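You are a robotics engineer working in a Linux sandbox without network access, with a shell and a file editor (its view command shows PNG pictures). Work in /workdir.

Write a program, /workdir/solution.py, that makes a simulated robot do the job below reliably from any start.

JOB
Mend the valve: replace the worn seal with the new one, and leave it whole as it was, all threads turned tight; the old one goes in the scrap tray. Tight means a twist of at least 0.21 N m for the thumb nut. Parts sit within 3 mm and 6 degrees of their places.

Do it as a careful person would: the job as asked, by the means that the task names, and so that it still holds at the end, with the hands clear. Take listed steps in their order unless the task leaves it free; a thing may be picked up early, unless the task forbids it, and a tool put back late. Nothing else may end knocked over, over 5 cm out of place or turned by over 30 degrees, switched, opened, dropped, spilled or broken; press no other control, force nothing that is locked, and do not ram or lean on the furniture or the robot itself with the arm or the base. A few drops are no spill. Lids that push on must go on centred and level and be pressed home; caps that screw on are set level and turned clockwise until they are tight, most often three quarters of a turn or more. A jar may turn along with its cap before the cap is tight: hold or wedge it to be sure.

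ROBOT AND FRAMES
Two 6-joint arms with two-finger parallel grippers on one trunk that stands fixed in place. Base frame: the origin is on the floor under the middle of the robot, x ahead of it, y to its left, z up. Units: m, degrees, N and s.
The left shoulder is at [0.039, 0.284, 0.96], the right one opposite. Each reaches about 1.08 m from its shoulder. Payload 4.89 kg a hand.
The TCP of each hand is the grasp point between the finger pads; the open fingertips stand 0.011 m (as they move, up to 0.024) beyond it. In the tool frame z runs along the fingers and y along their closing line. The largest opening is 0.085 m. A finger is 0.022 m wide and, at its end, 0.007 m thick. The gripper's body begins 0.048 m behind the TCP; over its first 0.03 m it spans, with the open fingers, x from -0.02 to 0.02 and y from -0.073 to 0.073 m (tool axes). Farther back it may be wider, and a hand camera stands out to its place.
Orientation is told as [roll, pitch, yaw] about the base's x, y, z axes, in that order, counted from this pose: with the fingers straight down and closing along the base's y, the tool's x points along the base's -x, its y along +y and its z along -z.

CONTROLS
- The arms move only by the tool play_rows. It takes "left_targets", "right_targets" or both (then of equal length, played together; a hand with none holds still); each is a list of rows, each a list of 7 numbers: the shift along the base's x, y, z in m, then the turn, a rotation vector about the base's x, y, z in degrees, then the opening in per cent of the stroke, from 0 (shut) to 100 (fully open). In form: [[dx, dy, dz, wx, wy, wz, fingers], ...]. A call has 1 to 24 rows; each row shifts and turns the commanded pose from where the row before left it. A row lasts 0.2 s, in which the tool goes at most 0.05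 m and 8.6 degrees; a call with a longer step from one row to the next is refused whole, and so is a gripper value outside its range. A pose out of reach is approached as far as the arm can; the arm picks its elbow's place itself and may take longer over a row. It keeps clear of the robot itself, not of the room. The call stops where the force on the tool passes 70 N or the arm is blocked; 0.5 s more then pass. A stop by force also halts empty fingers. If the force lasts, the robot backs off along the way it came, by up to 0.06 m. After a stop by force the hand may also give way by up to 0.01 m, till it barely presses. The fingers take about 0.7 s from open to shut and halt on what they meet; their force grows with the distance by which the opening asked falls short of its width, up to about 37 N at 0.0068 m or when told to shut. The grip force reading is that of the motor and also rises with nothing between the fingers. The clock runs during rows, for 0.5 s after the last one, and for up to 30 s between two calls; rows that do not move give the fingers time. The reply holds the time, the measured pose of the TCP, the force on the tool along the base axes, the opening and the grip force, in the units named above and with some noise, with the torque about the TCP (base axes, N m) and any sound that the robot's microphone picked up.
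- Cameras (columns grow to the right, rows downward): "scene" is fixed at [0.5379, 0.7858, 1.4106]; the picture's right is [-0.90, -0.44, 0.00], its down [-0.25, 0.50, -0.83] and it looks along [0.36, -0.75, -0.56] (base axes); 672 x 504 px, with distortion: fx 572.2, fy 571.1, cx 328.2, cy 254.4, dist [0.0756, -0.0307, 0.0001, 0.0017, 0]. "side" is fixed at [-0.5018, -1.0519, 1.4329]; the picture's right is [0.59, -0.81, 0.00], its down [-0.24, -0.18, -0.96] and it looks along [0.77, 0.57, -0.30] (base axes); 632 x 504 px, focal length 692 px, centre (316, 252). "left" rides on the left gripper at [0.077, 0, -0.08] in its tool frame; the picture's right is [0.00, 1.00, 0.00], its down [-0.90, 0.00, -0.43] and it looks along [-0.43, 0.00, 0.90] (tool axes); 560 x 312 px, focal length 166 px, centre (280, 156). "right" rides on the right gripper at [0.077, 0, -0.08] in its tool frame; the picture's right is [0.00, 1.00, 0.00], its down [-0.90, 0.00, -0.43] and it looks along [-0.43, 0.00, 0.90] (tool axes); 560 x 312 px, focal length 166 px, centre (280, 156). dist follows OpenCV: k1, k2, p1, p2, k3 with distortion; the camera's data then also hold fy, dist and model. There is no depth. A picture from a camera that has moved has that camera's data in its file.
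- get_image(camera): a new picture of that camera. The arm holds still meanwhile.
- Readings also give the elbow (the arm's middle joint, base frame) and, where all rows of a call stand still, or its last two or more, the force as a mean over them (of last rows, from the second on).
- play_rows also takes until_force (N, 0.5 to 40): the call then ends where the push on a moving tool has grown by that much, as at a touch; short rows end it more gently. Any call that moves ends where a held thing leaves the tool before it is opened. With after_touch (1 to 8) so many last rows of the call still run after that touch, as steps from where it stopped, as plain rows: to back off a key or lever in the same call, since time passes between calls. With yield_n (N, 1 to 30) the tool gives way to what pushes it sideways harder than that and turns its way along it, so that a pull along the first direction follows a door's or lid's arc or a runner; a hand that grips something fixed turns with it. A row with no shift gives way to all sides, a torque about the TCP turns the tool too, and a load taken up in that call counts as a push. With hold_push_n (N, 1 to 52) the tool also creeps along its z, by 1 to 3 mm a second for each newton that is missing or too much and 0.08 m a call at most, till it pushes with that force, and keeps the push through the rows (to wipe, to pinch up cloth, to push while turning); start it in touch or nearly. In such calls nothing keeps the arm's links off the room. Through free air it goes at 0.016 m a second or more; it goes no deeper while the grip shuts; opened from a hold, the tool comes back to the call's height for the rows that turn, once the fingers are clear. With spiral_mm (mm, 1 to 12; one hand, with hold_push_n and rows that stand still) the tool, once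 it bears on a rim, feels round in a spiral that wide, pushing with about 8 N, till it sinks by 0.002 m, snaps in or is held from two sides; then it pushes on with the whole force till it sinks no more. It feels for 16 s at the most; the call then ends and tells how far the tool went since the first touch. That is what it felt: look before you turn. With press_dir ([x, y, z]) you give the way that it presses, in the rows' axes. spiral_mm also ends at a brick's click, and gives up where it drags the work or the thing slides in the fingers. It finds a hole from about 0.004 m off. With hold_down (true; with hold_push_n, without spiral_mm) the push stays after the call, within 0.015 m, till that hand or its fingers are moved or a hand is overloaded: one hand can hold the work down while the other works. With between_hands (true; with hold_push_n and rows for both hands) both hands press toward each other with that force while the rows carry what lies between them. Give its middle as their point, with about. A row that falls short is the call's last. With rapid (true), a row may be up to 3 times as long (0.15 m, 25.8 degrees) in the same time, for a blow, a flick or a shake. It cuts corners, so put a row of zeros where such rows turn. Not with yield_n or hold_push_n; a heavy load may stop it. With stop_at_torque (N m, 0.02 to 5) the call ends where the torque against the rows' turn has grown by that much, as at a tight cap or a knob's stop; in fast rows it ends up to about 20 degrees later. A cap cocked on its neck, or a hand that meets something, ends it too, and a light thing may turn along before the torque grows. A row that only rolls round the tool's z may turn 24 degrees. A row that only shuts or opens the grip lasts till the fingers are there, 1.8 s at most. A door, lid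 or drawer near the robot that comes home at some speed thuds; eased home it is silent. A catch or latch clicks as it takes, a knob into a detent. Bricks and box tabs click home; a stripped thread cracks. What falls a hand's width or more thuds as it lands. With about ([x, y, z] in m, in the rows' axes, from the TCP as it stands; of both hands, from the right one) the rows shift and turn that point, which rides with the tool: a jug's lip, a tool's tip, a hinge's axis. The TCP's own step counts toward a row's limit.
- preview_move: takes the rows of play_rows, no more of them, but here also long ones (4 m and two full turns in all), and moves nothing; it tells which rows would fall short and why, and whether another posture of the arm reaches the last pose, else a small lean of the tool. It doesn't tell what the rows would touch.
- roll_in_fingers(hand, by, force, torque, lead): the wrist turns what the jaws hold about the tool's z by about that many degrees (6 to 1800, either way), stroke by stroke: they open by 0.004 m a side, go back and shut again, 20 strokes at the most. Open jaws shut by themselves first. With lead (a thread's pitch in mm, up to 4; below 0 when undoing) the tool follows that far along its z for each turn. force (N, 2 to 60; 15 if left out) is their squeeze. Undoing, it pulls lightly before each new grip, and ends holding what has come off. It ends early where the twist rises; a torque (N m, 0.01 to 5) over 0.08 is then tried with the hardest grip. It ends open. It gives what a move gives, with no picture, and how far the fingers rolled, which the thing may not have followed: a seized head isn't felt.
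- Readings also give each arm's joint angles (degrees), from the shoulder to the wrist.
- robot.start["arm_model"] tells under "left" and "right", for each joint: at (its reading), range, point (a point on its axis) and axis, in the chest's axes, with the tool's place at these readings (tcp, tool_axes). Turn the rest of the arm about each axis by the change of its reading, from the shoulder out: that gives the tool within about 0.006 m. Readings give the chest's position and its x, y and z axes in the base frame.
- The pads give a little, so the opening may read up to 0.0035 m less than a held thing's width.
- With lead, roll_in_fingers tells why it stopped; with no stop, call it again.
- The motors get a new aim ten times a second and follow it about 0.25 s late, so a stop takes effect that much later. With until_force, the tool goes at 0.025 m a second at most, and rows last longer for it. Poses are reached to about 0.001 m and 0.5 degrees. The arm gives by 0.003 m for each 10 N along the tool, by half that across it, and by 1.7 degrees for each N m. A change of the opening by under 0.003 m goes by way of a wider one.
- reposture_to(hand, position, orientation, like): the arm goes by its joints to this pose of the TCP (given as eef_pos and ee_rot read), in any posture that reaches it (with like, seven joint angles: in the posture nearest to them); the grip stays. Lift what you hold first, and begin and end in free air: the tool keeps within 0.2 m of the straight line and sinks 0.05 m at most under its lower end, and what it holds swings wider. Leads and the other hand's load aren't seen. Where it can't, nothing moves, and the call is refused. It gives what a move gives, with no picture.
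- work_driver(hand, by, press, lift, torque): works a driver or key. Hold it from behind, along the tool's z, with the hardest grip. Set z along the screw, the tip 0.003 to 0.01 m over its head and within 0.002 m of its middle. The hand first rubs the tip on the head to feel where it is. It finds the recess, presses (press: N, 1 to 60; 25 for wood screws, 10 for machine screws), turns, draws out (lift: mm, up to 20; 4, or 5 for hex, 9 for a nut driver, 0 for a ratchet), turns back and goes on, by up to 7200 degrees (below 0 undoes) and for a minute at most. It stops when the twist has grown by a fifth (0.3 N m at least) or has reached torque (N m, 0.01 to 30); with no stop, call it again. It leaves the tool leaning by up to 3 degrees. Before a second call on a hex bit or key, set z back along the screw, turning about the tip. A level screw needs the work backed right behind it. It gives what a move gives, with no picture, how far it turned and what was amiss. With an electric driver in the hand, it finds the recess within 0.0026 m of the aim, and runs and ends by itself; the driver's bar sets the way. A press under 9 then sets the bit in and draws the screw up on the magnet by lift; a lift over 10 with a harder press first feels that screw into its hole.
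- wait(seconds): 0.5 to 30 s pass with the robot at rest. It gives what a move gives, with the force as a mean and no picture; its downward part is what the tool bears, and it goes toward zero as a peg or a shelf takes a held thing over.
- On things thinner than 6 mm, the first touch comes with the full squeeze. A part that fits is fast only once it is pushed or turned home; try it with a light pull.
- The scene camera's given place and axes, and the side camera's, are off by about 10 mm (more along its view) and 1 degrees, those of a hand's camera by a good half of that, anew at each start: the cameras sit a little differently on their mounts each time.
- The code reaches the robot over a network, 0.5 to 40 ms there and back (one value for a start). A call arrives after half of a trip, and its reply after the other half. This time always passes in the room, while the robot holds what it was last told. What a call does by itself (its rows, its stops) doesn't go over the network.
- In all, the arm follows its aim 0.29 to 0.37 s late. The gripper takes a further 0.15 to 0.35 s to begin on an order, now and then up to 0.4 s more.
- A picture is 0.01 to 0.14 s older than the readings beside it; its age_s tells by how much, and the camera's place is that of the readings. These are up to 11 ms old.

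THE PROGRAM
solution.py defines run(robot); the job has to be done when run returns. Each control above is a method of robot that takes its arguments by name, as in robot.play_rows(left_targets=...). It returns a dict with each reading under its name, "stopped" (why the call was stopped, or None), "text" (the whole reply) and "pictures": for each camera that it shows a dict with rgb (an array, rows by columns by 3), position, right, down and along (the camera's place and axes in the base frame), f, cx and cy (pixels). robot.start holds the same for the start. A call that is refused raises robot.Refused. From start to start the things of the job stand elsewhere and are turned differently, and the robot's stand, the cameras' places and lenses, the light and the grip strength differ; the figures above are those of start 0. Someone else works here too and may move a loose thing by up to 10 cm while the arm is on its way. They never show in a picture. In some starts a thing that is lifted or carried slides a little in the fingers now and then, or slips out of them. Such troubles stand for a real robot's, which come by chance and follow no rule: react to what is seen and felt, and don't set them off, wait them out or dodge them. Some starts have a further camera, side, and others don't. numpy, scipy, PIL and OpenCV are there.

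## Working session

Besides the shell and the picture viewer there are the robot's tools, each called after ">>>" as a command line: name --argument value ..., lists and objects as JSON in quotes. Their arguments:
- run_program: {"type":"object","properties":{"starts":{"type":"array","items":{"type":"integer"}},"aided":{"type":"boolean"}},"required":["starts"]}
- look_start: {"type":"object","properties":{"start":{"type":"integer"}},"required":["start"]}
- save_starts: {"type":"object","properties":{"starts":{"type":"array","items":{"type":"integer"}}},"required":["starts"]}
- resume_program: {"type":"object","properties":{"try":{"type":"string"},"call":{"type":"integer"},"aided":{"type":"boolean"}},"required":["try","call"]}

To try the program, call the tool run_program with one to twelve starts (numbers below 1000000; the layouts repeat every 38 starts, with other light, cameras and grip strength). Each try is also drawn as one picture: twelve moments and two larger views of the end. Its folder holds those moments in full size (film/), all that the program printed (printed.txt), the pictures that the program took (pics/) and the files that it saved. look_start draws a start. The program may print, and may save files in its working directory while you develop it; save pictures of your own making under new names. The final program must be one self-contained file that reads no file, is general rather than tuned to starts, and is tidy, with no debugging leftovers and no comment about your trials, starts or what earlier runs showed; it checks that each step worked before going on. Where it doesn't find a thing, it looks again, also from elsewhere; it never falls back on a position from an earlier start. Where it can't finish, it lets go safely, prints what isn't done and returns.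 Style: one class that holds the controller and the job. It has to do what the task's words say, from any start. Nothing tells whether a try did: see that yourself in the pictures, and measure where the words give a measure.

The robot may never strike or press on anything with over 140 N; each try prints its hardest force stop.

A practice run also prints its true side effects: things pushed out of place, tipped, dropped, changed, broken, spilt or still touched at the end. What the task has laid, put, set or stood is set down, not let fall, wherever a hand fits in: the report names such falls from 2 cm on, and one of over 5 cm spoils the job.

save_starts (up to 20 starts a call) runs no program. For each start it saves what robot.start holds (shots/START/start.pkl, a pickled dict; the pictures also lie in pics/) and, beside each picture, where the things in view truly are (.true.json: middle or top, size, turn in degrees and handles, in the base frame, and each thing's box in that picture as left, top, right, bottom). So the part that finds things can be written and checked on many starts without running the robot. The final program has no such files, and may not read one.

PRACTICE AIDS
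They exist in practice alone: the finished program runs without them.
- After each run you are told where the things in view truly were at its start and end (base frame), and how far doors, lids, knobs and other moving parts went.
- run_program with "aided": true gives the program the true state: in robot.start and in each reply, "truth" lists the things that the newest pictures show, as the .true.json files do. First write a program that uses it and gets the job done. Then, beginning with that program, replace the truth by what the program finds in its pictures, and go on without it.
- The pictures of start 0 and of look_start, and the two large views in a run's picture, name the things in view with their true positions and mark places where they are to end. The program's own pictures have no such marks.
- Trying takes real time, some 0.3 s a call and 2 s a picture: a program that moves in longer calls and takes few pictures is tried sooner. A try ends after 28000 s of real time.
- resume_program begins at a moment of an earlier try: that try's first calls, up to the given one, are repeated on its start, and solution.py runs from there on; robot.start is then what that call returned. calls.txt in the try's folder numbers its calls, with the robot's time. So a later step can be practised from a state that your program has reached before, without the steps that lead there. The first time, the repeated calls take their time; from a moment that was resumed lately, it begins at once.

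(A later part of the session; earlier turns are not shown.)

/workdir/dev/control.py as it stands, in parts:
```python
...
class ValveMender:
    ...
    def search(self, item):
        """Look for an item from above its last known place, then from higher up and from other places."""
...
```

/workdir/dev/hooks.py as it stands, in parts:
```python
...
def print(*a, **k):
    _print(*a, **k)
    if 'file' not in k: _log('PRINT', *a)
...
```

>>> run_program --starts '[40,41,42,43,44,45,46,47,48,49,50,51]' --aided true

```text
start 40: the program ran to its end; ended at 943 s after 594 calls; force stops 0; side effects: none; picture: runs/025_start40/film.png
truly, at the start (base frame, m): new seal middle [0.947, 0.36, 0.75], turned -137.0 degrees; valve cover middle [0.75, 0.0, 0.854], turned -90.0 degrees; valve handle middle [0.722, 0.0, 0.886], turned -90.0 degrees; thumb nut middle [0.75, 0.08, 0.857], turned -90.0 degrees; thumb nut middle [0.75, -0.08, 0.857], turned -90.0 degrees; scrap tray top [1.04, -0.33, 0.744], turned -90.0 degrees
truly, at the end (base frame, m): new seal middle [0.751, -0.001, 0.822], turned -150.0 degrees; valve cover middle [0.75, 0.0, 0.854], turned -90.0 degrees; valve handle middle [0.722, 0.0, 0.886], turned -90.0 degrees; thumb nut middle [0.75, 0.08, 0.857], turned 106.0 degrees; thumb nut middle [0.75, -0.08, 0.857], turned 17.0 degrees; worn seal middle [1.035, -0.33, 0.754], turned -90.0 degrees; scrap tray top [1.04, -0.33, 0.744], turned -90.0 degrees
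The valve is mended.
time 942.7 pictures 57

start 41: the program ran to its end; ended at 1087 s after 658 calls; force stops 0; side effects: none; picture: runs/025_start41/film.png
truly, at the start (base frame, m): new seal middle [0.971, 0.447, 0.75], turned -67.0 degrees; valve cover middle [0.8, 0.05, 0.854], turned -90.0 degrees; valve handle middle [0.772, 0.05, 0.886], turned -90.0 degrees; thumb nut middle [0.8, 0.13, 0.857], turned -90.0 degrees; thumb nut middle [0.8, -0.03, 0.857], turned -90.0 degrees; scrap tray top [1.09, -0.28, 0.744], turned -90.0 degrees
truly, at the end (base frame, m): new seal middle [0.8, 0.05, 0.822], turned -90.0 degrees; valve cover middle [0.8, 0.05, 0.854], turned -90.0 degrees; valve handle middle [0.772, 0.049, 0.886], turned -90.0 degrees; thumb nut middle [0.8, 0.13, 0.857], turned 169.0 degrees; thumb nut middle [0.8, -0.03, 0.857], turned 165.0 degrees; worn seal middle [1.083, -0.279, 0.754], turned -90.0 degrees; scrap tray top [1.09, -0.28, 0.744], turned -90.0 degrees
Trouble: the cover has slipped out of the fingers.
Trouble: the rotor has slipped out of the fingers.
Trouble: the right nut has slipped out of the fingers.
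The valve is mended.
time 1087.0 pictures 74

start 42: the program ran to its end; ended at 982 s after 600 calls; force stops 0; side effects: none; picture: runs/025_start42/film.png
truly, at the start (base frame, m): new seal middle [0.789, 0.326, 0.75], turned 95.0 degrees; valve cover middle [0.75, 0.0, 0.854], turned -90.0 degrees; valve handle middle [0.722, 0.0, 0.886], turned -90.0 degrees; thumb nut middle [0.75, 0.08, 0.857], turned -90.0 degrees; thumb nut middle [0.75, -0.08, 0.857], turned -90.0 degrees; scrap tray top [1.04, -0.33, 0.744], turned -90.0 degrees
truly, at the end (base frame, m): new seal middle [0.75, 0.0, 0.822], turned 88.0 degrees; valve cover middle [0.75, 0.0, 0.854], turned -90.0 degrees; valve handle middle [0.722, 0.0, 0.886], turned -90.0 degrees; thumb nut middle [0.75, 0.08, 0.857], turned 148.0 degrees; thumb nut middle [0.75, -0.08, 0.857], turned 19.0 degrees; worn seal middle [1.029, -0.329, 0.754], turned -90.0 degrees; scrap tray top [1.04, -0.33, 0.744], turned -90.0 degrees
Trouble: the handle has slipped out of the fingers.
The valve is mended.
time 982.4 pictures 61

start 43: the program ran to its end; ended at 933 s after 593 calls; force stops 0; side effects: none; picture: runs/025_start43/film.png
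truly, at the start (base frame, m): new seal middle [0.864, 0.19, 0.75], turned 112.0 degrees; valve cover middle [0.75, -0.1, 0.854], turned -90.0 degrees; valve handle middle [0.722, -0.1, 0.886], turned -90.0 degrees; thumb nut middle [0.75, -0.02, 0.857], turned -90.0 degrees; thumb nut middle [0.75, -0.18, 0.857], turned -90.0 degrees; scrap tray top [1.04, -0.43, 0.744], turned -90.0 degrees
truly, at the end (base frame, m): new seal middle [0.75, -0.1, 0.822], turned 90.0 degrees; valve cover middle [0.75, -0.099, 0.854], turned -90.0 degrees; valve handle middle [0.722, -0.099, 0.886], turned -89.0 degrees; thumb nut middle [0.75, -0.02, 0.857], turned 179.0 degrees; thumb nut middle [0.75, -0.18, 0.857], turned -166.0 degrees; worn seal middle [1.031, -0.429, 0.754], turned -90.0 degrees; scrap tray top [1.04, -0.43, 0.744], turned -90.0 degrees
The valve is mended.
time 933.1 pictures 57

start 44: the program ran to its end; ended at 906 s after 602 calls; force stops 0; side effects: none; picture: runs/025_start44/film.png
truly, at the start (base frame, m): new seal middle [0.874, 0.454, 0.75], turned 40.0 degrees; valve cover middle [0.8, 0.1, 0.854], turned -90.0 degrees; valve handle middle [0.772, 0.1, 0.886], turned -90.0 degrees; thumb nut middle [0.8, 0.18, 0.857], turned -90.0 degrees; thumb nut middle [0.8, 0.02, 0.857], turned -90.0 degrees; scrap tray top [1.09, -0.23, 0.744], turned -90.0 degrees
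truly, at the end (base frame, m): new seal middle [0.8, 0.1, 0.822], turned 31.0 degrees; valve cover middle [0.799, 0.1, 0.854], turned -90.0 degrees; valve handle middle [0.772, 0.1, 0.886], turned -90.0 degrees; thumb nut middle [0.8, 0.18, 0.857], turned 105.0 degrees; thumb nut middle [0.8, 0.02, 0.857], turned 103.0 degrees; worn seal middle [1.082, -0.23, 0.754], turned -89.0 degrees; scrap tray top [1.09, -0.23, 0.744], turned -90.0 degrees
The valve is mended.
time 906.0 pictures 57

start 45: the program ran to its end; ended at 991 s after 638 calls; force stops 0; side effects: none; picture: runs/025_start45/film.png
truly, at the start (base frame, m): new seal middle [0.874, 0.293, 0.75], turned 3.0 degrees; valve cover middle [0.8, 0.1, 0.854], turned -90.0 degrees; valve handle middle [0.772, 0.1, 0.886], turned -90.0 degrees; thumb nut middle [0.8, 0.18, 0.857], turned -90.0 degrees; thumb nut middle [0.8, 0.02, 0.857], turned -90.0 degrees; scrap tray top [1.09, -0.23, 0.744], turned -90.0 degrees
truly, at the end (base frame, m): new seal middle [0.8, 0.1, 0.822], turned 30.0 degrees; valve rotor middle [0.8, 0.1, 0.855], turned -90.0 degrees; valve cover middle [0.799, 0.101, 0.854], turned -90.0 degrees; valve handle middle [0.772, 0.1, 0.886], turned -90.0 degrees; thumb nut middle [0.8, 0.18, 0.857], turned 102.0 degrees; thumb nut middle [0.8, 0.02, 0.857], turned 102.0 degrees; worn seal middle [1.081, -0.231, 0.754], turned -92.0 degrees; scrap tray top [1.09, -0.23, 0.744], turned -90.0 degrees
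The valve is mended.
time 990.9 pictures 57

start 46: the program ran to its end; ended at 937 s after 599 calls; force stops 0; side effects: none; picture: runs/025_start46/film.png
truly, at the start (base frame, m): new seal middle [0.91, 0.356, 0.75], turned -41.0 degrees; valve cover middle [0.75, -0.05, 0.854], turned -90.0 degrees; valve handle middle [0.722, -0.05, 0.886], turned -90.0 degrees; thumb nut middle [0.75, 0.03, 0.857], turned -90.0 degrees; thumb nut middle [0.75, -0.13, 0.857], turned -90.0 degrees; scrap tray top [1.04, -0.38, 0.744], turned -90.0 degrees
truly, at the end (base frame, m): new seal middle [0.749, -0.05, 0.822], turned -30.0 degrees; valve cover middle [0.75, -0.05, 0.854], turned -90.0 degrees; valve handle middle [0.722, -0.051, 0.886], turned -90.0 degrees; thumb nut middle [0.75, 0.03, 0.857], turned 157.0 degrees; thumb nut middle [0.75, -0.13, 0.857], turned -165.0 degrees; worn seal middle [1.034, -0.38, 0.754], turned -90.0 degrees; scrap tray top [1.04, -0.381, 0.744], turned -90.0 degrees
The valve is mended.
time 936.7 pictures 57

start 47: the program ran to its end; ended at 1309 s after 805 calls; force stops 0; side effects: none; picture: runs/025_start47/film.png
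truly, at the start (base frame, m): new seal middle [0.85, 0.244, 0.75], turned 28.0 degrees; valve cover middle [0.75, 0.0, 0.854], turned -90.0 degrees; valve handle middle [0.722, 0.0, 0.886], turned -90.0 degrees; thumb nut middle [0.75, 0.08, 0.857], turned -90.0 degrees; thumb nut middle [0.75, -0.08, 0.857], turned -90.0 degrees; scrap tray top [1.04, -0.33, 0.744], turned -90.0 degrees
truly, at the end (base frame, m): new seal middle [0.75, 0.0, 0.822], turned 40.0 degrees; valve cover middle [0.751, -0.001, 0.854], turned -90.0 degrees; valve handle middle [0.723, -0.001, 0.886], turned -90.0 degrees; thumb nut middle [0.75, 0.08, 0.857], turned 61.0 degrees; thumb nut middle [0.75, -0.08, 0.857], turned 13.0 degrees; worn seal middle [1.035, -0.332, 0.754], turned -90.0 degrees; scrap tray top [1.04, -0.331, 0.744], turned -90.0 degrees
Trouble: the right nut has slipped out of the fingers.
Trouble: the right hand was stopped (stopped in row 1 (right hand): the held thing left the tool; the commanded pose is now the measured one).
Trouble: the left hand was stopped (stopped in row 4 (left hand): the held thing left the tool; the commanded pose is now the measured one).
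Trouble: the left nut has slipped out of the fingers.
The valve is mended.
time 1308.6 pictures 84

start 48: the program ran to its end; ended at 965 s after 616 calls; force stops 0; side effects: none; picture: runs/025_start48/film.png
truly, at the start (base frame, m): new seal middle [0.84, 0.383, 0.75], turned 42.0 degrees; valve cover middle [0.75, 0.1, 0.854], turned -90.0 degrees; valve handle middle [0.722, 0.1, 0.886], turned -90.0 degrees; thumb nut middle [0.75, 0.18, 0.857], turned -90.0 degrees; thumb nut middle [0.75, 0.02, 0.857], turned -90.0 degrees; scrap tray top [1.04, -0.23, 0.744], turned -90.0 degrees
truly, at the end (base frame, m): new seal middle [0.75, 0.1, 0.822], turned 30.0 degrees; valve cover middle [0.751, 0.099, 0.854], turned -90.0 degrees; valve handle middle [0.723, 0.1, 0.886], turned -90.0 degrees; thumb nut middle [0.75, 0.18, 0.857], turned 101.0 degrees; thumb nut middle [0.75, 0.02, 0.857], turned 105.0 degrees; worn seal middle [1.033, -0.229, 0.754], turned -90.0 degrees; scrap tray top [1.04, -0.23, 0.744], turned -90.0 degrees
Trouble: the fingers did not close on the right nut.
The valve is mended.
time 965.5 pictures 61

start 49: the program ran to its end; ended at 933 s after 623 calls; force stops 0; side effects: none; picture: runs/025_start49/film.png
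truly, at the start (base frame, m): new seal middle [0.729, 0.356, 0.75], turned 127.0 degrees; valve cover middle [0.75, 0.0, 0.854], turned -90.0 degrees; valve handle middle [0.722, 0.0, 0.886], turned -90.0 degrees; thumb nut middle [0.75, 0.08, 0.857], turned -90.0 degrees; thumb nut middle [0.75, -0.08, 0.857], turned -90.0 degrees; scrap tray top [1.04, -0.33, 0.744], turned -90.0 degrees
truly, at the end (base frame, m): new seal middle [0.75, -0.001, 0.822], turned 150.0 degrees; valve cover middle [0.749, 0.0, 0.854], turned -90.0 degrees; valve handle middle [0.722, 0.0, 0.886], turned -90.0 degrees; thumb nut middle [0.75, 0.08, 0.857], turned 164.0 degrees; thumb nut middle [0.75, -0.08, 0.857], turned -165.0 degrees; worn seal middle [1.034, -0.33, 0.754], turned -90.0 degrees; scrap tray top [1.04, -0.33, 0.744], turned -90.0 degrees
The valve is mended.
time 933.3 pictures 58

start 50: the program ran to its end; ended at 997 s after 607 calls; force stops 0; side effects: none; picture: runs/025_start50/film.png
truly, at the start (base frame, m): new seal middle [0.713, 0.326, 0.75], turned 147.0 degrees; valve cover middle [0.75, 0.1, 0.854], turned -90.0 degrees; valve handle middle [0.722, 0.1, 0.886], turned -90.0 degrees; thumb nut middle [0.75, 0.18, 0.857], turned -90.0 degrees; thumb nut middle [0.75, 0.02, 0.857], turned -90.0 degrees; scrap tray top [1.04, -0.23, 0.744], turned -90.0 degrees
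truly, at the end (base frame, m): new seal middle [0.75, 0.1, 0.822], turned 157.0 degrees; valve cover middle [0.75, 0.1, 0.854], turned -90.0 degrees; valve handle middle [0.722, 0.1, 0.886], turned -90.0 degrees; thumb nut middle [0.75, 0.18, 0.857], turned 105.0 degrees; thumb nut middle [0.75, 0.02, 0.857], turned 158.0 degrees; worn seal middle [1.035, -0.231, 0.754], turned -90.0 degrees; scrap tray top [1.04, -0.23, 0.744], turned -90.0 degrees
The valve is mended.
time 997.1 pictures 58

start 51: the program ran to its end; ended at 977 s after 641 calls; force stops 0; side effects: none; picture: runs/025_start51/film.png
truly, at the start (base frame, m): new seal middle [0.795, 0.365, 0.75], turned -133.0 degrees; valve cover middle [0.75, 0.1, 0.854], turned -90.0 degrees; valve handle middle [0.722, 0.1, 0.886], turned -90.0 degrees; thumb nut middle [0.75, 0.18, 0.857], turned -90.0 degrees; thumb nut middle [0.75, 0.02, 0.857], turned -90.0 degrees; scrap tray top [1.04, -0.23, 0.744], turned -90.0 degrees
truly, at the end (base frame, m): new seal middle [0.75, 0.1, 0.822], turned -150.0 degrees; valve cover middle [0.75, 0.099, 0.854], turned -90.0 degrees; valve handle middle [0.722, 0.1, 0.886], turned -90.0 degrees; thumb nut middle [0.75, 0.18, 0.857], turned 90.0 degrees; thumb nut middle [0.75, 0.02, 0.857], turned 149.0 degrees; worn seal middle [1.037, -0.23, 0.754], turned -90.0 degrees; scrap tray top [1.04, -0.23, 0.744], turned -90.0 degrees
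The valve is mended.
time 977.2 pictures 57
```

```bash
cd /workdir && cat dev/th.py | head -20; for s in 47 50; do echo == $s; grep -E "note (new seal|rotor|cover)|> put_in|> fasten|measure_hold (new seal|rotor|cover)|spiral|PRINT" runs/025_start$s/log.txt | awk '/put_in new/{f=1} f' | cut -c1-190; done
```

```text
import sys,pickle,glob
run=sys.argv[1]; names=sys.argv[2].split(','); a,b=int(sys.argv[3]),int(sys.argv[4])
for n in range(a,b+1):
    try: p,cam,hand,op,truth,valve=pickle.load(open(f'/workdir/runs/{run}/v{n:03d}.pkl','rb'))
    except FileNotFoundError: break
    print(n,' | '.join('%s %s y%.0f t%s'%(t['name'],[round((c-v)*1000) for c,v in zip(t['centre'],valve[:3,3])],t['yaw']+90,t['tilt']) for t in truth or [] if any(k in t['name'] for k in names)))
== 47
  497.2  > put_in new seal
  507.8    note new seal   [ 100.7  244.  -100.     0.     0.    -1.6] truth yaw 118 tilt 0 err [-0.2  0.1  0.2] snap
  523.8    measure_hold new seal held [ -0.3   0.5 -30.2  -0.1  -0.5   0. ] [(0.69, 0.98), (0.69, -1), (0.62, -1), (0.62, -1), 10] truth yaw 120 tilt 0 err [0.7 0.4 0.2]
  536.0    play  3 {'hold_push_n': 6, 'press_dir': [0, 0, -1], 'spiral_mm': 3} l [ 0.5 -1.2  3.5  2.2  2.   2.9] F[-0.2, 0.5, 0.4] T[-0.03, 0.01, 0.03] op 21.8/41 STOP stopped in row 3 (left
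  539.3   note new seal   [ -0.8   0.1 -28.    0.    0.    3.7] truth yaw 124 tilt 0 err [0.2 0.8 0.2] snap
  539.3  > put_in rotor
  550.1    note rotor   [   1.5 -319.8 -100.     0.     0.    -1. ] truth yaw -0 tilt 0 err [-0.2 -0.2 -0.7] snap
  565.4    measure_hold rotor held [ -0.    0.  -83.5  -0.1   0.1   0. ] [(0.77, 0.95), (0.77, -1), 2] truth yaw -0 tilt 0 err [-0.1  0.5 -0.6]
  591.3    play  3 {'hold_push_n': 6, 'press_dir': [0, 0, -1], 'spiral_mm': 3} r [ 0.6  2.6 60.7 -0.9 -0.5  1.1] F[-4.1, -0.3, 6.0] T[0.07, 0.03, 0.18] op 10.8/40  ['the right tool went sinc
  595.5   note rotor   [  0.6   2.5 -23.    0.    0.    5.7] truth yaw 2 tilt 0 err [-0.5  0.1 -0.7] snap
  595.5  > put_in cover
  604.5    note cover   [  -0.6 -501.3 -100.     0.     0.     0.1] truth yaw -0 tilt 0 err [ 0.1  0.3 -0.7] snap
  616.1  PRINT Trouble: the right hand was stopped (stopped in row 1 (right hand): the held thing left the tool; the commanded pose is now the measured one).
  620.4  > put_in cover
  632.9     note cover   [   2.3 -504.5 -100.     0.     0.    -0.4] truth yaw -1 tilt 0 err [-0.   0.1 -0.7] snap
  668.4    note cover   [   2.1 -504.1 -100.     0.     0.    -0.4] truth yaw -1 tilt 0 err [-0.2  0.5 -0.7] snap
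  686.4    measure_hold cover held [  0.9   0.5 -34.2   0.2  -0.2  -0.4] [(0.77, 0.95), (0.77, -1), (0.63, -1), (0.6, -1), 10] truth yaw -0 tilt 0 err [ 0.6 -0.   0.4]
  706.5    play  3 {'hold_push_n': 6, 'press_dir': [0, 0, -1], 'spiral_mm': 3} r [ 0.5 -1.  34.1  0.   0.3 -1.4] F[0.6, -0.1, 1.7] T[-0.25, 0.08, 0.01] op 39.8/40 STOP stopped in row 3 (righ
  709.9   note cover   [ 1.1 -1.   0.   0.   0.   0.1] truth yaw -0 tilt 0 err [ 0.1 -0.3 -0.7] snap
  709.9  > fasten left nut
  734.7  PRINT Trouble: the left hand was stopped (stopped in row 4 (left hand): the held thing left the tool; the commanded pose is now the measured one).
  737.8  > fasten left nut
  821.9  PRINT Trouble: the left nut has slipped out of the fingers.
  825.0  > fasten left nut
 1098.4  > fasten right nut
 1271.1  > put_in handle
 1308.6  PRINT The valve is mended.
 1308.6  PRINT time 1308.6 pictures 84
== 50
  474.0  > put_in new seal
  483.2    note new seal   [ -37.1  225.7 -100.     0.     0.    -3.4] truth yaw -123 tilt 0 err [-0.3 -0.5 -0.1] snap
  500.1    measure_hold new seal held [ -1.    0.  -33.9   0.   -0.3  -3.3] [(0.72, 0.99), (0.72, -1), (0.71, -1), (0.67, -1), 10] truth yaw -123 tilt 0 err [-0.4  0.1  0.5]
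  513.8   note new seal   [ -0.5  -0.2 -28.    0.    0.   -0. ] truth yaw -120 tilt 0 err [-0.5 -0.4 -0.1] snap
  513.8  > put_in rotor
  525.1    note rotor   [  -0.6 -320.1 -100.     0.     0.     0.1] truth yaw 0 tilt 0 err [ 0.2 -0.1  0. ] snap
  541.0    measure_hold rotor held [ -0.1  -0.1 -83.2   0.2   0.2  -0. ] [(0.79, 0.99), (0.77, 0.98), 2] truth yaw 0 tilt 0 err [-0.4 -0.6  1.1]
  556.0    play  3 {'hold_push_n': 6, 'press_dir': [0, 0, -1], 'spiral_mm': 3} r [-1.2 -3.8 64.6  0.6 -0.6  1.6] F[-0.5, 0.3, 2.8] T[-0.11, 0.1, 0.02] op 11.3/37 STOP stopped in row 3 (right
  573.3    play  3 {'hold_push_n': 6, 'press_dir': [0, 0, -1], 'spiral_mm': 3} r [-2.1 -1.6 63.5  0.9 -1.1  4.9] F[-1.4, 0.1, 6.0] T[-0.04, 0.06, -0.13] op 11.0/37  ['the right tool went sin
  584.9    play  3 {'hold_push_n': 6, 'press_dir': [0, 0, -1], 'spiral_mm': 3} r [-0.3 -3.5 64.4  1.6 -1.1  9.9] F[-0.2, 0.9, 1.1] T[-0.03, 0.03, 0.05] op 11.4/37 STOP stopped in row 3 (righ
  587.7    measure_hold rotor held [ -0.8  -0.1 -88.8   0.3   0.9  -0. ] [(0.81, 0.99), (0.81, -1), 2] truth yaw 0 tilt 1 err [-0.1  0.3  1.3]
  600.2   note rotor   [  1.2  -0.3 -23.    0.    0.   -5.5] truth yaw 0 tilt 0 err [ 1.3 -0.3  0. ] snap
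  600.2  > put_in cover
  606.7    note cover   [   0.7 -500.7 -100.     0.     0.    -0.1] truth yaw 0 tilt 0 err [0.3 0.3 0. ] snap
  624.4    measure_hold cover held [  0.5  -0.  -34.9  -0.1  -0.    0.4] [(0.77, 0.95), (0.77, -1), (0.77, -1), (0.61, -1), 10] truth yaw 0 tilt 0 err [ 0.4 -0.2  0.7]
  644.0   note cover   [ 0.3 -0.2  0.   0.   0.  -0.1] truth yaw 0 tilt 0 err [ 0.4 -0.2  0. ] snap
  644.0  > fasten left nut
  788.4  > fasten right nut
  958.4  > put_in handle
  997.1  PRINT The valve is mended.
  997.1  PRINT time 997.1 pictures 58
```

```bash
cd /workdir && awk '$1>523 && $1<540' runs/025_start47/log.txt | cut -c1-250; echo; awk '$1>565 && $1<596' runs/025_start47/log.txt | cut -c1-250; echo;  awk '$1>540 && $1<601' runs/025_start50/log.txt | cut -c1-250
```

```text
  523.8    play  1  l [ 0.   1.3 44.2 -0.2  0.  -0.2] F[0.4, 0.3, -0.5] T[-0.03, 0.0, 0.02] op 21.8/40  
  523.8     LOOK 42
  523.8    measure_hold new seal held [ -0.3   0.5 -30.2  -0.1  -0.5   0. ] [(0.69, 0.98), (0.69, -1), (0.62, -1), (0.62, -1), 10] truth yaw 120 tilt 0 err [0.7 0.4 0.2]
  525.0    play  1  l [-0.3 -0.1 33.5  0.5  0.5  0.2] F[0.0, 0.2, 0.5] T[0.0, -0.01, 0.0] op 21.8/41  
  525.8    play  1  l [ 1.8 -1.1 34.2 -0.2  0.7  0.2] F[0.2, 0.0, -0.8] T[-0.03, 0.01, 0.0] op 21.8/41  
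  526.7    play  1  l [ 1.2 -1.  33.3  0.1  0.2 -0.3] F[-0.1, 0.4, -0.5] T[0.02, -0.02, 0.03] op 21.8/41  
  528.0    play  3 {'until_force': 4} l [ 2.5 -0.7 30.6  0.3  0.5 -0. ] F[0.2, 1.1, 0.6] T[-0.02, -0.03, -0.03] op 21.8/40 STOP stopped in row 3 (left hand): the force on the tool changed by as much as was asked; the commanded pose now lies on the ro
  529.2    play  3 {'hold_push_n': 4, 'press_dir': [0, 0, -1]} l [ 2.5 -0.6 30.3  0.1  0.3 -0. ] F[-1.3, 0.9, 3.3] T[-0.14, -0.05, -0.03] op 21.8/41  
  536.0    play  3 {'hold_push_n': 6, 'press_dir': [0, 0, -1], 'spiral_mm': 3} l [ 0.5 -1.2  3.5  2.2  2.   2.9] F[-0.2, 0.5, 0.4] T[-0.03, 0.01, 0.03] op 21.8/41 STOP stopped in row 3 (left hand): it sank and bears again, or is held from two sides; 
  536.0    > release new seal
  537.5     play  1  l [ 0.5 -1.1  3.5  2.2  2.   2.9] F[0.4, 1.3, -0.9] T[-0.04, -0.01, 0.01] op 42.5/0  
  539.3     play  6  l [ 3.3 -2.5 78.4  2.2  2.   2.9] F[-0.6, 0.6, 0.7] T[0.0, 0.01, 0.0] op 42.5/0  
  539.3   LOOK 43
  539.3   recognise red [ -0.7   0.1 -28.   -0.2   0.2   3.7] {0: (0.77, 0.94)} n2 0.0s
  539.3   note new seal   [ -0.8   0.1 -28.    0.    0.    3.7] truth yaw 124 tilt 0 err [0.2 0.8 0.2] snap
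  539.3  > put_in rotor

  565.4    play  1  r [ 0.9 -0.4 98.6  0.2 -0.  -0.3] F[0.5, 0.0, -1.7] T[-0.04, -0.01, 0.0] op 10.8/41  
  565.4     LOOK 45
  565.4    measure_hold rotor held [ -0.    0.  -83.5  -0.1   0.1   0. ] [(0.77, 0.95), (0.77, -1), 2] truth yaw -0 tilt 0 err [-0.1  0.5 -0.6]
  566.3    play  1  r [ 0.2  1.4 86.1  0.2 -0.1  0.3] F[-0.3, -0.8, -0.5] T[-0.04, 0.03, 0.02] op 10.8/41  
  567.2    play  1  r [-0.3 -0.1 85.4 -0.2 -0.4 -0.2] F[-0.1, 1.0, -1.9] T[-0.01, -0.02, 0.0] op 10.8/41  
  568.1    play  1  r [-0.1  0.1 86.4  0.2 -0.1  0.3] F[0.1, 1.0, -1.1] T[0.02, -0.01, 0.01] op 10.8/42  
  569.3    play  3 {'until_force': 4} r [-1.1 -0.5 80.5  0.2 -0.1 -0.2] F[-0.1, -0.2, -1.7] T[-0.02, 0.02, 0.0] op 10.8/41  
  570.6    play  3 {'until_force': 4} r [-0.4 -1.5 76.5  0.2 -0.1 -0.2] F[0.8, 0.8, -1.5] T[-0.01, -0.01, 0.05] op 10.8/40  
  572.2    play  3 {'until_force': 4} r [-0.4  0.5 72.6 -0.3 -0.1  0.3] F[0.1, 0.6, -1.7] T[0.02, -0.02, 0.01] op 10.8/41 STOP stopped in row 3 (right hand): the force on the tool changed by as much as was asked; the commanded pose now lies on the ro
  573.4    play  3 {'hold_push_n': 4, 'press_dir': [0, 0, -1]} r [-0.1  0.6 68.2 -0.3 -0.1  0.3] F[-0.9, 0.4, -0.7] T[0.0, 0.0, 0.01] op 10.8/41  
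  591.3    play  3 {'hold_push_n': 6, 'press_dir': [0, 0, -1], 'spiral_mm': 3} r [ 0.6  2.6 60.7 -0.9 -0.5  1.1] F[-4.1, -0.3, 6.0] T[0.07, 0.03, 0.18] op 10.8/40  ['the right tool went since the first touch: [0.0008, 0.0024, -0.0001]']
  591.3    > release rotor
  593.6     play  1  r [ 0.5  2.5 60.6 -0.9 -0.5  1.1] F[-0.1, -0.2, -0.2] T[0.0, 0.02, 0.03] op 30.9/0  
  595.5     play  6  r [  0.6   1.6 132.2  -0.9  -0.5   1.6] F[0.9, 0.2, 0.2] T[-0.02, 0.04, 0.03] op 30.9/0  
  595.5   LOOK 46
  595.5   recognise white [  0.9   1.4 -23.7  -0.2   0.4   5.4] {0: (0.76, 0.97)} n1 0.0s
  595.5   note rotor   [  0.6   2.5 -23.    0.    0.    5.7] truth yaw 2 tilt 0 err [-0.5  0.1 -0.7] snap
  595.5  > put_in cover
  595.5   > pick cover 
  595.5    plan cover  GOAL grasp [  -0.5 -500.9  -64.8    0.     0.     0.2] end [0. 0. 0. 0. 0. 0.] hand [ 0.   0.  35.2  0.   0.   0. ]

  540.1    play  6  r [  1.1   1.1 128.2   0.1  -0.1  -0. ] F[0.2, 0.0, -1.2] T[-0.01, 0.03, 0.01] op 10.8/37  
  541.0    play  1  r [-0.6 -0.6 98.3  0.1 -0.1 -0. ] F[0.7, -0.1, -0.2] T[0.01, -0.03, -0.02] op 10.8/37  
  541.0     LOOK 42
  541.0    measure_hold rotor held [ -0.1  -0.1 -83.2   0.2   0.2  -0. ] [(0.79, 0.99), (0.77, 0.98), 2] truth yaw 0 tilt 0 err [-0.4 -0.6  1.1]
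  542.1    play  1  r [ 0.2  0.1 85.1 -0.7 -0.1 -0. ] F[0.0, -0.2, -1.6] T[-0.02, 0.03, -0.01] op 10.8/36  
  543.0    play  1  r [ 0.4  0.4 86.6  0.1 -0.1 -0. ] F[-0.9, 0.0, -1.6] T[-0.03, 0.04, 0.0] op 10.8/37  
  544.3    play  3 {'until_force': 4} r [ 0.  -0.2 80.  -0.3 -0.5 -0. ] F[-0.1, 0.4, -2.4] T[0.03, -0.01, 0.01] op 10.8/37  
  545.5    play  2 {'until_force': 4} r [-0.8  0.7 76.4 -0.  -0.1 -0. ] F[0.3, -0.6, -1.2] T[-0.06, 0.01, 0.01] op 10.8/37  
  546.7    play  3 {'until_force': 4} r [ 0.2  0.5 75.6 -0.  -0.1 -0. ] F[-1.3, 0.4, -1.5] T[-0.02, 0.0, -0.04] op 10.8/37 STOP stopped in row 3 (right hand): the force on the tool changed by as much as was asked; the commanded pose now lies on the r
  548.1    play  3 {'hold_push_n': 4, 'press_dir': [0, 0, -1]} r [ 0.3  0.5 70.9  0.1 -0.1 -0. ] F[0.6, 0.6, -2.2] T[0.01, 0.03, 0.0] op 10.8/37  
  556.0    play  3 {'hold_push_n': 6, 'press_dir': [0, 0, -1], 'spiral_mm': 3} r [-1.2 -3.8 64.6  0.6 -0.6  1.6] F[-0.5, 0.3, 2.8] T[-0.11, 0.1, 0.02] op 11.3/37 STOP stopped in row 3 (right hand): it sank and bears again, or is held from two sides; 
  573.3    play  3 {'hold_push_n': 6, 'press_dir': [0, 0, -1], 'spiral_mm': 3} r [-2.1 -1.6 63.5  0.9 -1.1  4.9] F[-1.4, 0.1, 6.0] T[-0.04, 0.06, -0.13] op 11.0/37  ['the right tool went since the first touch: [-0.0008, 0.0017, -0.001]']
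  584.9    play  3 {'hold_push_n': 6, 'press_dir': [0, 0, -1], 'spiral_mm': 3} r [-0.3 -3.5 64.4  1.6 -1.1  9.9] F[-0.2, 0.9, 1.1] T[-0.03, 0.03, 0.05] op 11.4/37 STOP stopped in row 3 (right hand): it sank and bears again, or is held from two sides;
  586.6    play  5 {'until_force': 20} r [ 0.3 -3.2 87.9  1.7 -1.2  9.9] F[-0.5, 0.8, -1.3] T[-0.06, 0.0, -0.01] op 11.4/37  
  587.7    play  2  r [-0.7  0.4 97.1 -0.  -0.2 -0. ] F[-0.3, -0.4, -1.7] T[0.0, 0.01, 0.0] op 10.9/37  
  587.7     LOOK 43
  587.7    measure_hold rotor held [ -0.8  -0.1 -88.8   0.3   0.9  -0. ] [(0.81, 0.99), (0.81, -1), 2] truth yaw 0 tilt 1 err [-0.1  0.3  1.3]
  588.8    play  1  r [-0.8  0.  91.7 -0.5 -0.7 -0.1] F[0.2, -0.7, -2.0] T[-0.01, 0.03, -0.01] op 10.9/37  
  590.1    play  3 {'until_force': 4} r [-0.2  0.9 86.8 -0.2 -1.1 -0. ] F[-0.3, 0.6, -0.9] T[0.0, 0.0, 0.0] op 10.9/37  
  591.5    play  3 {'until_force': 4} r [ 0.2 -0.5 82.2 -0.2 -1.1 -0. ] F[-0.5, 0.6, -1.2] T[0.02, 0.02, -0.01] op 10.9/38  
  592.8    play  3 {'until_force': 4} r [-1.5  0.1 76.2 -0.6 -0.7  0.4] F[-0.9, 0.0, -0.3] T[0.0, -0.03, 0.0] op 10.9/36  
  594.1    play  3 {'until_force': 4} r [-0.7  1.7 72.5 -0.2 -1.  -0. ] F[-0.6, 0.0, -1.4] T[0.03, -0.03, -0.01] op 10.9/37  
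  595.4    play  3 {'until_force': 4} r [-0.8  0.7 66.8 -0.1 -1.  -0. ] F[-0.3, 0.4, 0.0] T[0.05, 0.02, -0.02] op 10.9/37  
  596.7    play  3 {'until_force': 4} r [-0.5  0.4 66.6 -0.1 -1.  -0. ] F[0.0, 0.1, 0.4] T[0.03, 0.03, 0.01] op 10.9/37 STOP stopped in row 3 (right hand): the force on the tool changed by as much as was asked; the commanded pose now lies on the row'
  596.7    > release rotor
  598.2     play  1  r [-0.5  0.4 66.6 -0.1 -1.  -0. ] F[-0.5, -0.7, -0.8] T[-0.01, -0.01, 0.01] op 31.1/0  
  600.2     play  6  r [ -0.4   0.2 141.3  -0.3  -0.8  -0.1] F[0.0, 0.8, 0.0] T[0.01, -0.01, 0.01] op 31.1/0  
  600.2   LOOK 44
  600.2   recognise white [  0.7   0.2 -23.3   0.3  -0.   -6.4] {0: (0.86, 0.98)} n1 0.0s
  600.2   note rotor   [  1.2  -0.3 -23.    0.    0.   -5.5] truth yaw 0 tilt 0 err [ 1.3 -0.3  0. ] snap
  600.2  > put_in cover
  600.2   > pick cover 
  600.2    plan cover  GOAL grasp [   0.4 -500.7  -64.8    0.     0.    -0.1] end [0. 0. 0. 0. 0. 0.] hand [ 0.   0.  35.2  0.   0.   0. ]
```

```bash
cd /workdir && for r in 018 022 025; do for d in runs/${r}_start*; do echo "$(basename $d) $(awk '/> insert/{n=$4" "$5} /spiral_mm/{printf "%s; ", n}' $d/log.txt)"; done; done
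```

```text
018_start10 right nut; handle ; 
018_start12 
018_start13 handle ; 
018_start14 cover ; handle ; 
018_start19 new seal; cover ; cover ; cover ; cover ; cover ; cover ; cover ; left nut; handle ; handle ; handle ; handle ; handle ; handle ; handle ; handle ; handle ; 
018_start2 
018_start20 left nut; handle ; handle ; handle ; handle ; handle ; 
018_start22 
018_start3 left nut; handle ; 
018_start32 new seal; handle ; handle ; handle ; handle ; handle ; handle ; handle ; handle ; handle ; handle ; handle ; handle ; handle ; handle ; handle ; handle ; handle ; handle ; handle ; handle ; 
018_start36 handle ; 
018_start7 cover ; handle ; 
022_start23 new seal; left nut; right nut; right nut; right nut; 
022_start24 new seal; right nut; 
022_start26 new seal; right nut; right nut; right nut; 
022_start28 cover ; 
022_start29 new seal; new seal; cover ; handle ; 
022_start31 
022_start33 cover ; 
022_start34 rotor ; 
022_start35 
022_start37 cover ; 
022_start38 
022_start39 
025_start40 rotor ; left nut; 
025_start41 
025_start42 rotor ; right nut; 
025_start43 
025_start44 new seal; 
025_start45 right nut; handle ; 
025_start46 
025_start47 new seal; rotor ; cover ; 
025_start48 cover ; left nut; right nut; 
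025_start49 right nut; 
025_start50 rotor ; rotor ; rotor ; 
025_start51 cover ; left nut; 
```

```bash
cd /workdir && python - <<'EOF'
import re,glob,numpy as np
np.set_printoptions(precision=1,suppress=True,linewidth=200)
A=[]
for f in sorted(glob.glob('runs/018_*/log.txt')+glob.glob('runs/022_*/log.txt')+glob.glob('runs/025_*/log.txt')):
    last=None; on=False; sp=[]
    for l in open(f):
        if '> put_in rotor' in l: on=True
        m=re.search(r'note rotor +\[(.*?)\].*err \[(.*?)\]',l)
        if m and on: last=(np.array(m.group(1).split(),float)[:2],np.array(m.group(2).split(),float)[:2])
        if '> insert cover' in l: sp=['x']; prev=None
        if sp and 'spiral_mm' in l and sp[0]=='x': sp.append(prev)
        m=re.search(r'play .* [rl] \[(.*?)\]',l)
        if m: prev=float(m.group(1).split()[2])
        if '> fasten' in l: break
    if last: 
        A.append(np.r_[last[0]-last[1],last[1]])
        if len(sp)>1: print(f,'true',last[0]-last[1],'err',last[1],'spiral at hand z',sp[1:3])
A=np.array(A); print('true sd',A[:,:2].std(0),'mean',A[:,:2].mean(0),'max',np.hypot(*A[:,:2].T).max(),'rms',np.sqrt((A[:,:2]**2).sum(1).mean()))
print('err sd',A[:,2:].std(0),'mean',A[:,2:].mean(0),'max',np.hypot(*A[:,2:].T).max(),'rms',np.sqrt((A[:,2:]**2).sum(1).mean()))
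print(np.sort(np.hypot(*A[:,:2].T)))
EOF
```

```text
runs/018_start14/log.txt true [-0.1  0.4] err [ 2.  -0.2] spiral at hand z [69.5]
runs/018_start19/log.txt true [-0.2  0. ] err [ 1.  -0.2] spiral at hand z [40.1]
runs/018_start7/log.txt true [-0.1  0.4] err [ 1.5 -0.5] spiral at hand z [70.9]
runs/022_start28/log.txt true [-1.1  0.1] err [ 1.8 -0.2] spiral at hand z [64.3]
runs/022_start29/log.txt true [0.  0.3] err [-0.8 -0.7] spiral at hand z [64.3]
runs/022_start33/log.txt true [-1.2  0.1] err [ 1.3 -0.3] spiral at hand z [64.3]
runs/022_start37/log.txt true [-0.1  0.2] err [0.8 0.3] spiral at hand z [70.0]
runs/025_start47/log.txt true [1.1 2.4] err [-0.5  0.1] spiral at hand z [63.2]
runs/025_start48/log.txt true [0.1 0.1] err [1.1 0.6] spiral at hand z [64.3]
runs/025_start51/log.txt true [-0.2  0.1] err [ 1.2 -0.6] spiral at hand z [63.7]
true sd [0.8 0.7] mean [-0.2  0.2] max 2.640075756488817 rms 1.1055703117783664
err sd [0.8 0.4] mean [ 0.7 -0.1] max 2.009975124224178 rms 1.129475225808112
[0.  0.1 0.1 0.1 0.1 0.2 0.2 0.2 0.3 0.3 0.3 0.3 0.4 0.4 0.4 0.6 0.8 0.8 0.9 0.9 1.  1.  1.1 1.1 1.1 1.2 1.2 1.3 1.3 1.3 1.5 2.  2.2 2.6 2.6]
```

```bash
cd /workdir && ls && wc -l dev/vision.py dev/control.py dev/hooks.py && cat build.sh && cat dev/hooks.py
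```

```text
__pycache__
bench.pkl
build.sh
dev
dev_bak1
dev_bak2
dev_bak3
dev_bak4
dev_bak5
dev_bak6
dev_bak7
dev_bak8
m_scene0.png
m_scene1.png
pics
runs
shots
solution.py
start0
summ.py
t27.pkl
t46.pkl
v1.png
v2.png
  603 dev/vision.py
  798 dev/control.py
   86 dev/hooks.py
 1487 total
#!/bin/bash
cd /workdir
if [ "$1" = final ]; then cat dev/vision.py dev/control.py > solution.py
elif [ "$1" = test ]; then cat dev/vision.py dev/control.py dev/hooks.py dev/drops.py > solution.py
else cat dev/vision.py dev/control.py dev/hooks.py > solution.py; fi
python -m py_compile solution.py && wc -l solution.py


# ================= development hooks =================
import pickle, time as _time, traceback
np.set_printoptions(precision=1, suppress=True, linewidth=220)
_LOG = open('log.txt', 'w')
_S = dict(n=0, truth=None, m=None, depth=0)
def _six(T): return np.r_[T[:3, 3] * 1000, Rotation.from_matrix(T[:3, :3]).as_rotvec(degrees=True)]
def _log(*a):
    m = _S['m']
    print('%7.1f' % (m.reading['time'] if m else 0), ' ' * _S['depth'], *a, file=_LOG, flush=True)
_print = print
def print(*a, **k):
    _print(*a, **k)
    if 'file' not in k: _log('PRINT', *a)
_NAMES = {'handle': 'valve handle', 'left nut': 'thumb nut', 'right nut': 'thumb nut', 'cover': 'valve cover', 'rotor': 'valve rotor', 'worn seal': 'worn seal', 'new seal': 'new seal'}
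def _truth(item, place):
    m = _S['m']
    c = [t for t in _S['truth'] or [] if t['name'] == _NAMES[item['name']]]
    if not c: return ''
    t = min(c, key=lambda t: distance(m.local(pose(*t['centre'])), place))
    P = pose(*t['centre'][:2], t['foot_top_z'][0], t['yaw'] + 90)
    if item['name'] == 'handle': P = pose(*t['centre'], t['yaw'] + 90, -t['tilt']) @ pose(.0285, 0, -.013)
    if t['tilt'] > 12: return 'truth centre %s yaw %.0f tilt %s' % (m.local(pose(*t['centre']))[:3, 3] * 1000, t['yaw'] + 90, t['tilt'])
    P = m.local(P)
    return 'truth yaw %.0f tilt %s err %s' % (yaw_of(P), t['tilt'], (place - P)[:3, 3] * 1000)
def _wrap(name, after=None):
    f = getattr(ValveMender, name); static = isinstance(ValveMender.__dict__[name], staticmethod)
    def g(self, *a, **k):
        _S['m'] = self
        tag = name + ' ' + ' '.join(x['name'] if isinstance(x, dict) and 'name' in x else x if isinstance(x, str) else '' for x in a)
        if after is None: _log('>', tag)
        _S['depth'] += 1
        try:
            r = f(*a, **k) if static else f(self, *a, **k)
        finally:
            _S['depth'] -= 1
        if after is not None:
            out = after(self, r, *a, **k)
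            if out: _log(tag, out)
        return r
    setattr(ValveMender, name, g)
def _state(m):
    r, h = m.reading, m.side
    return '%s %s F%s T%s op %.1f/%.0f' % (h[0], _six(m.hand()), r[h + '_force'], r[h + '_torque'], r[h + '_opening'] * 1000, r[h + '_grasp_force'])
def _played(m, r, steps, **k):
    extra = [x[:110] for x in m.reading['text'].split('\n') if not x.startswith(('left_', 'right_', 'chest', 'time', 'stopped')) and 'joints allow' not in x]
    return '%d %s %s %s %s' % (len(steps), k or '', _state(m), 'STOP ' + r[:150] if r else '', extra or '')
def _look(self):
    r = self.robot.get_image(camera=self.side); _S['truth'] = r.get('truth'); picture = r['pictures'][self.side]
    a = (picture, self.hand() @ self.mount[self.side], self.hand(), self.opening())
    _S['n'] += 1
    pickle.dump((dict(picture, rgb=cv2.imencode('.png', picture['rgb'])[1]), *a[1:], _S['truth'], self.valve.get(self.side)), open('v%03d.pkl' % _S['n'], 'wb'))
    _log('LOOK', _S['n'])
    return make_view(*a)
ValveMender.look = _look
_fit, _share, _recognise = fit, colour_share, recognise
def fit(*a, **k):
    r = _fit(*a, **k); _S['fits'] = _S.get('fits', []) + [(round(float(r[2]), 2), -1, r[0])]; return r
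def colour_share(*a):
    r = _share(*a); f = _S['fits'][-1]; _S['fits'][-1] = (f[0], round(float(r), 2) if f[1] < 0 else min(f[1], round(float(r), 2)), f[2]); return r
def _fits(part=None):
    f = sorted(_S.pop('fits', []), key=lambda x: -x[0] + (0 <= x[1] < .5))
    if part is not None:
        best = {}
        for x in f: best.setdefault([w is lie_of(part, x[2]) for w in part['lies']].index(True), x[:2])
        return '%s n%d' % (best, len(f))
    return str([x[:2] for x in f[:4]] + [len(f)])
def recognise(views, part, *a, **k):
    _S.pop('fits', None); t = _time.process_time(); r = _recognise(views, part, *a, **k)
    _log('recognise', part['colour'], _six(r[0]) if r else None, _fits(part), '%.1fs' % (_time.process_time() - t)); return r
for _n in ('take_off', 'scrap', 'put_in', 'fasten', 'survey', 'pick', 'set_down', 'insert', 'unscrew', 'screw_down', 'release', 'search', 'inspect'): _wrap(_n)
_wrap('play', _played)
_wrap('tighten', lambda m, r, *a: 'reached %.2f' % r)
_wrap('reaches', lambda m, r, t: '' if r else 'NO %s' % _six(t))
_wrap('plan', lambda m, r, item, goal: '%s grasp %s end %s hand %s' % ('GOAL' if r[2] is goal else 'OTHER', _six(item['place'] @ inv(r[0])), _six(r[2]), _six(r[2] @ inv(r[0]))))
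_wrap('valve_in', lambda m, r, *a: '%s %s' % (None if r is None else _six(r), _fits()))
_wrap('calibrate', lambda m, r, side: '%s mount %s %s' % (_six(m.valve[m.side]), _six(m.mount[m.side]), _fits()))
_wrap('note', lambda m, r, item, *a: '%s %s %s' % (_six(item['place']), _truth(item, item['place']), 'snap' if _S.pop('fits', None) else 'FREE'))
_wrap('measure_hold', lambda m, r, item: 'held %s %s %s' % (_six(item['held']), _fits(), _truth(item, m.hand() @ item['held'])))
def _job(m): m.work()
def run(robot):
    try:
        m = ValveMender(robot); _S['m'] = m; _job(m); print('time', m.reading['time'], 'pictures', _S['n'])
    except Exception:
        print(traceback.format_exc())
```

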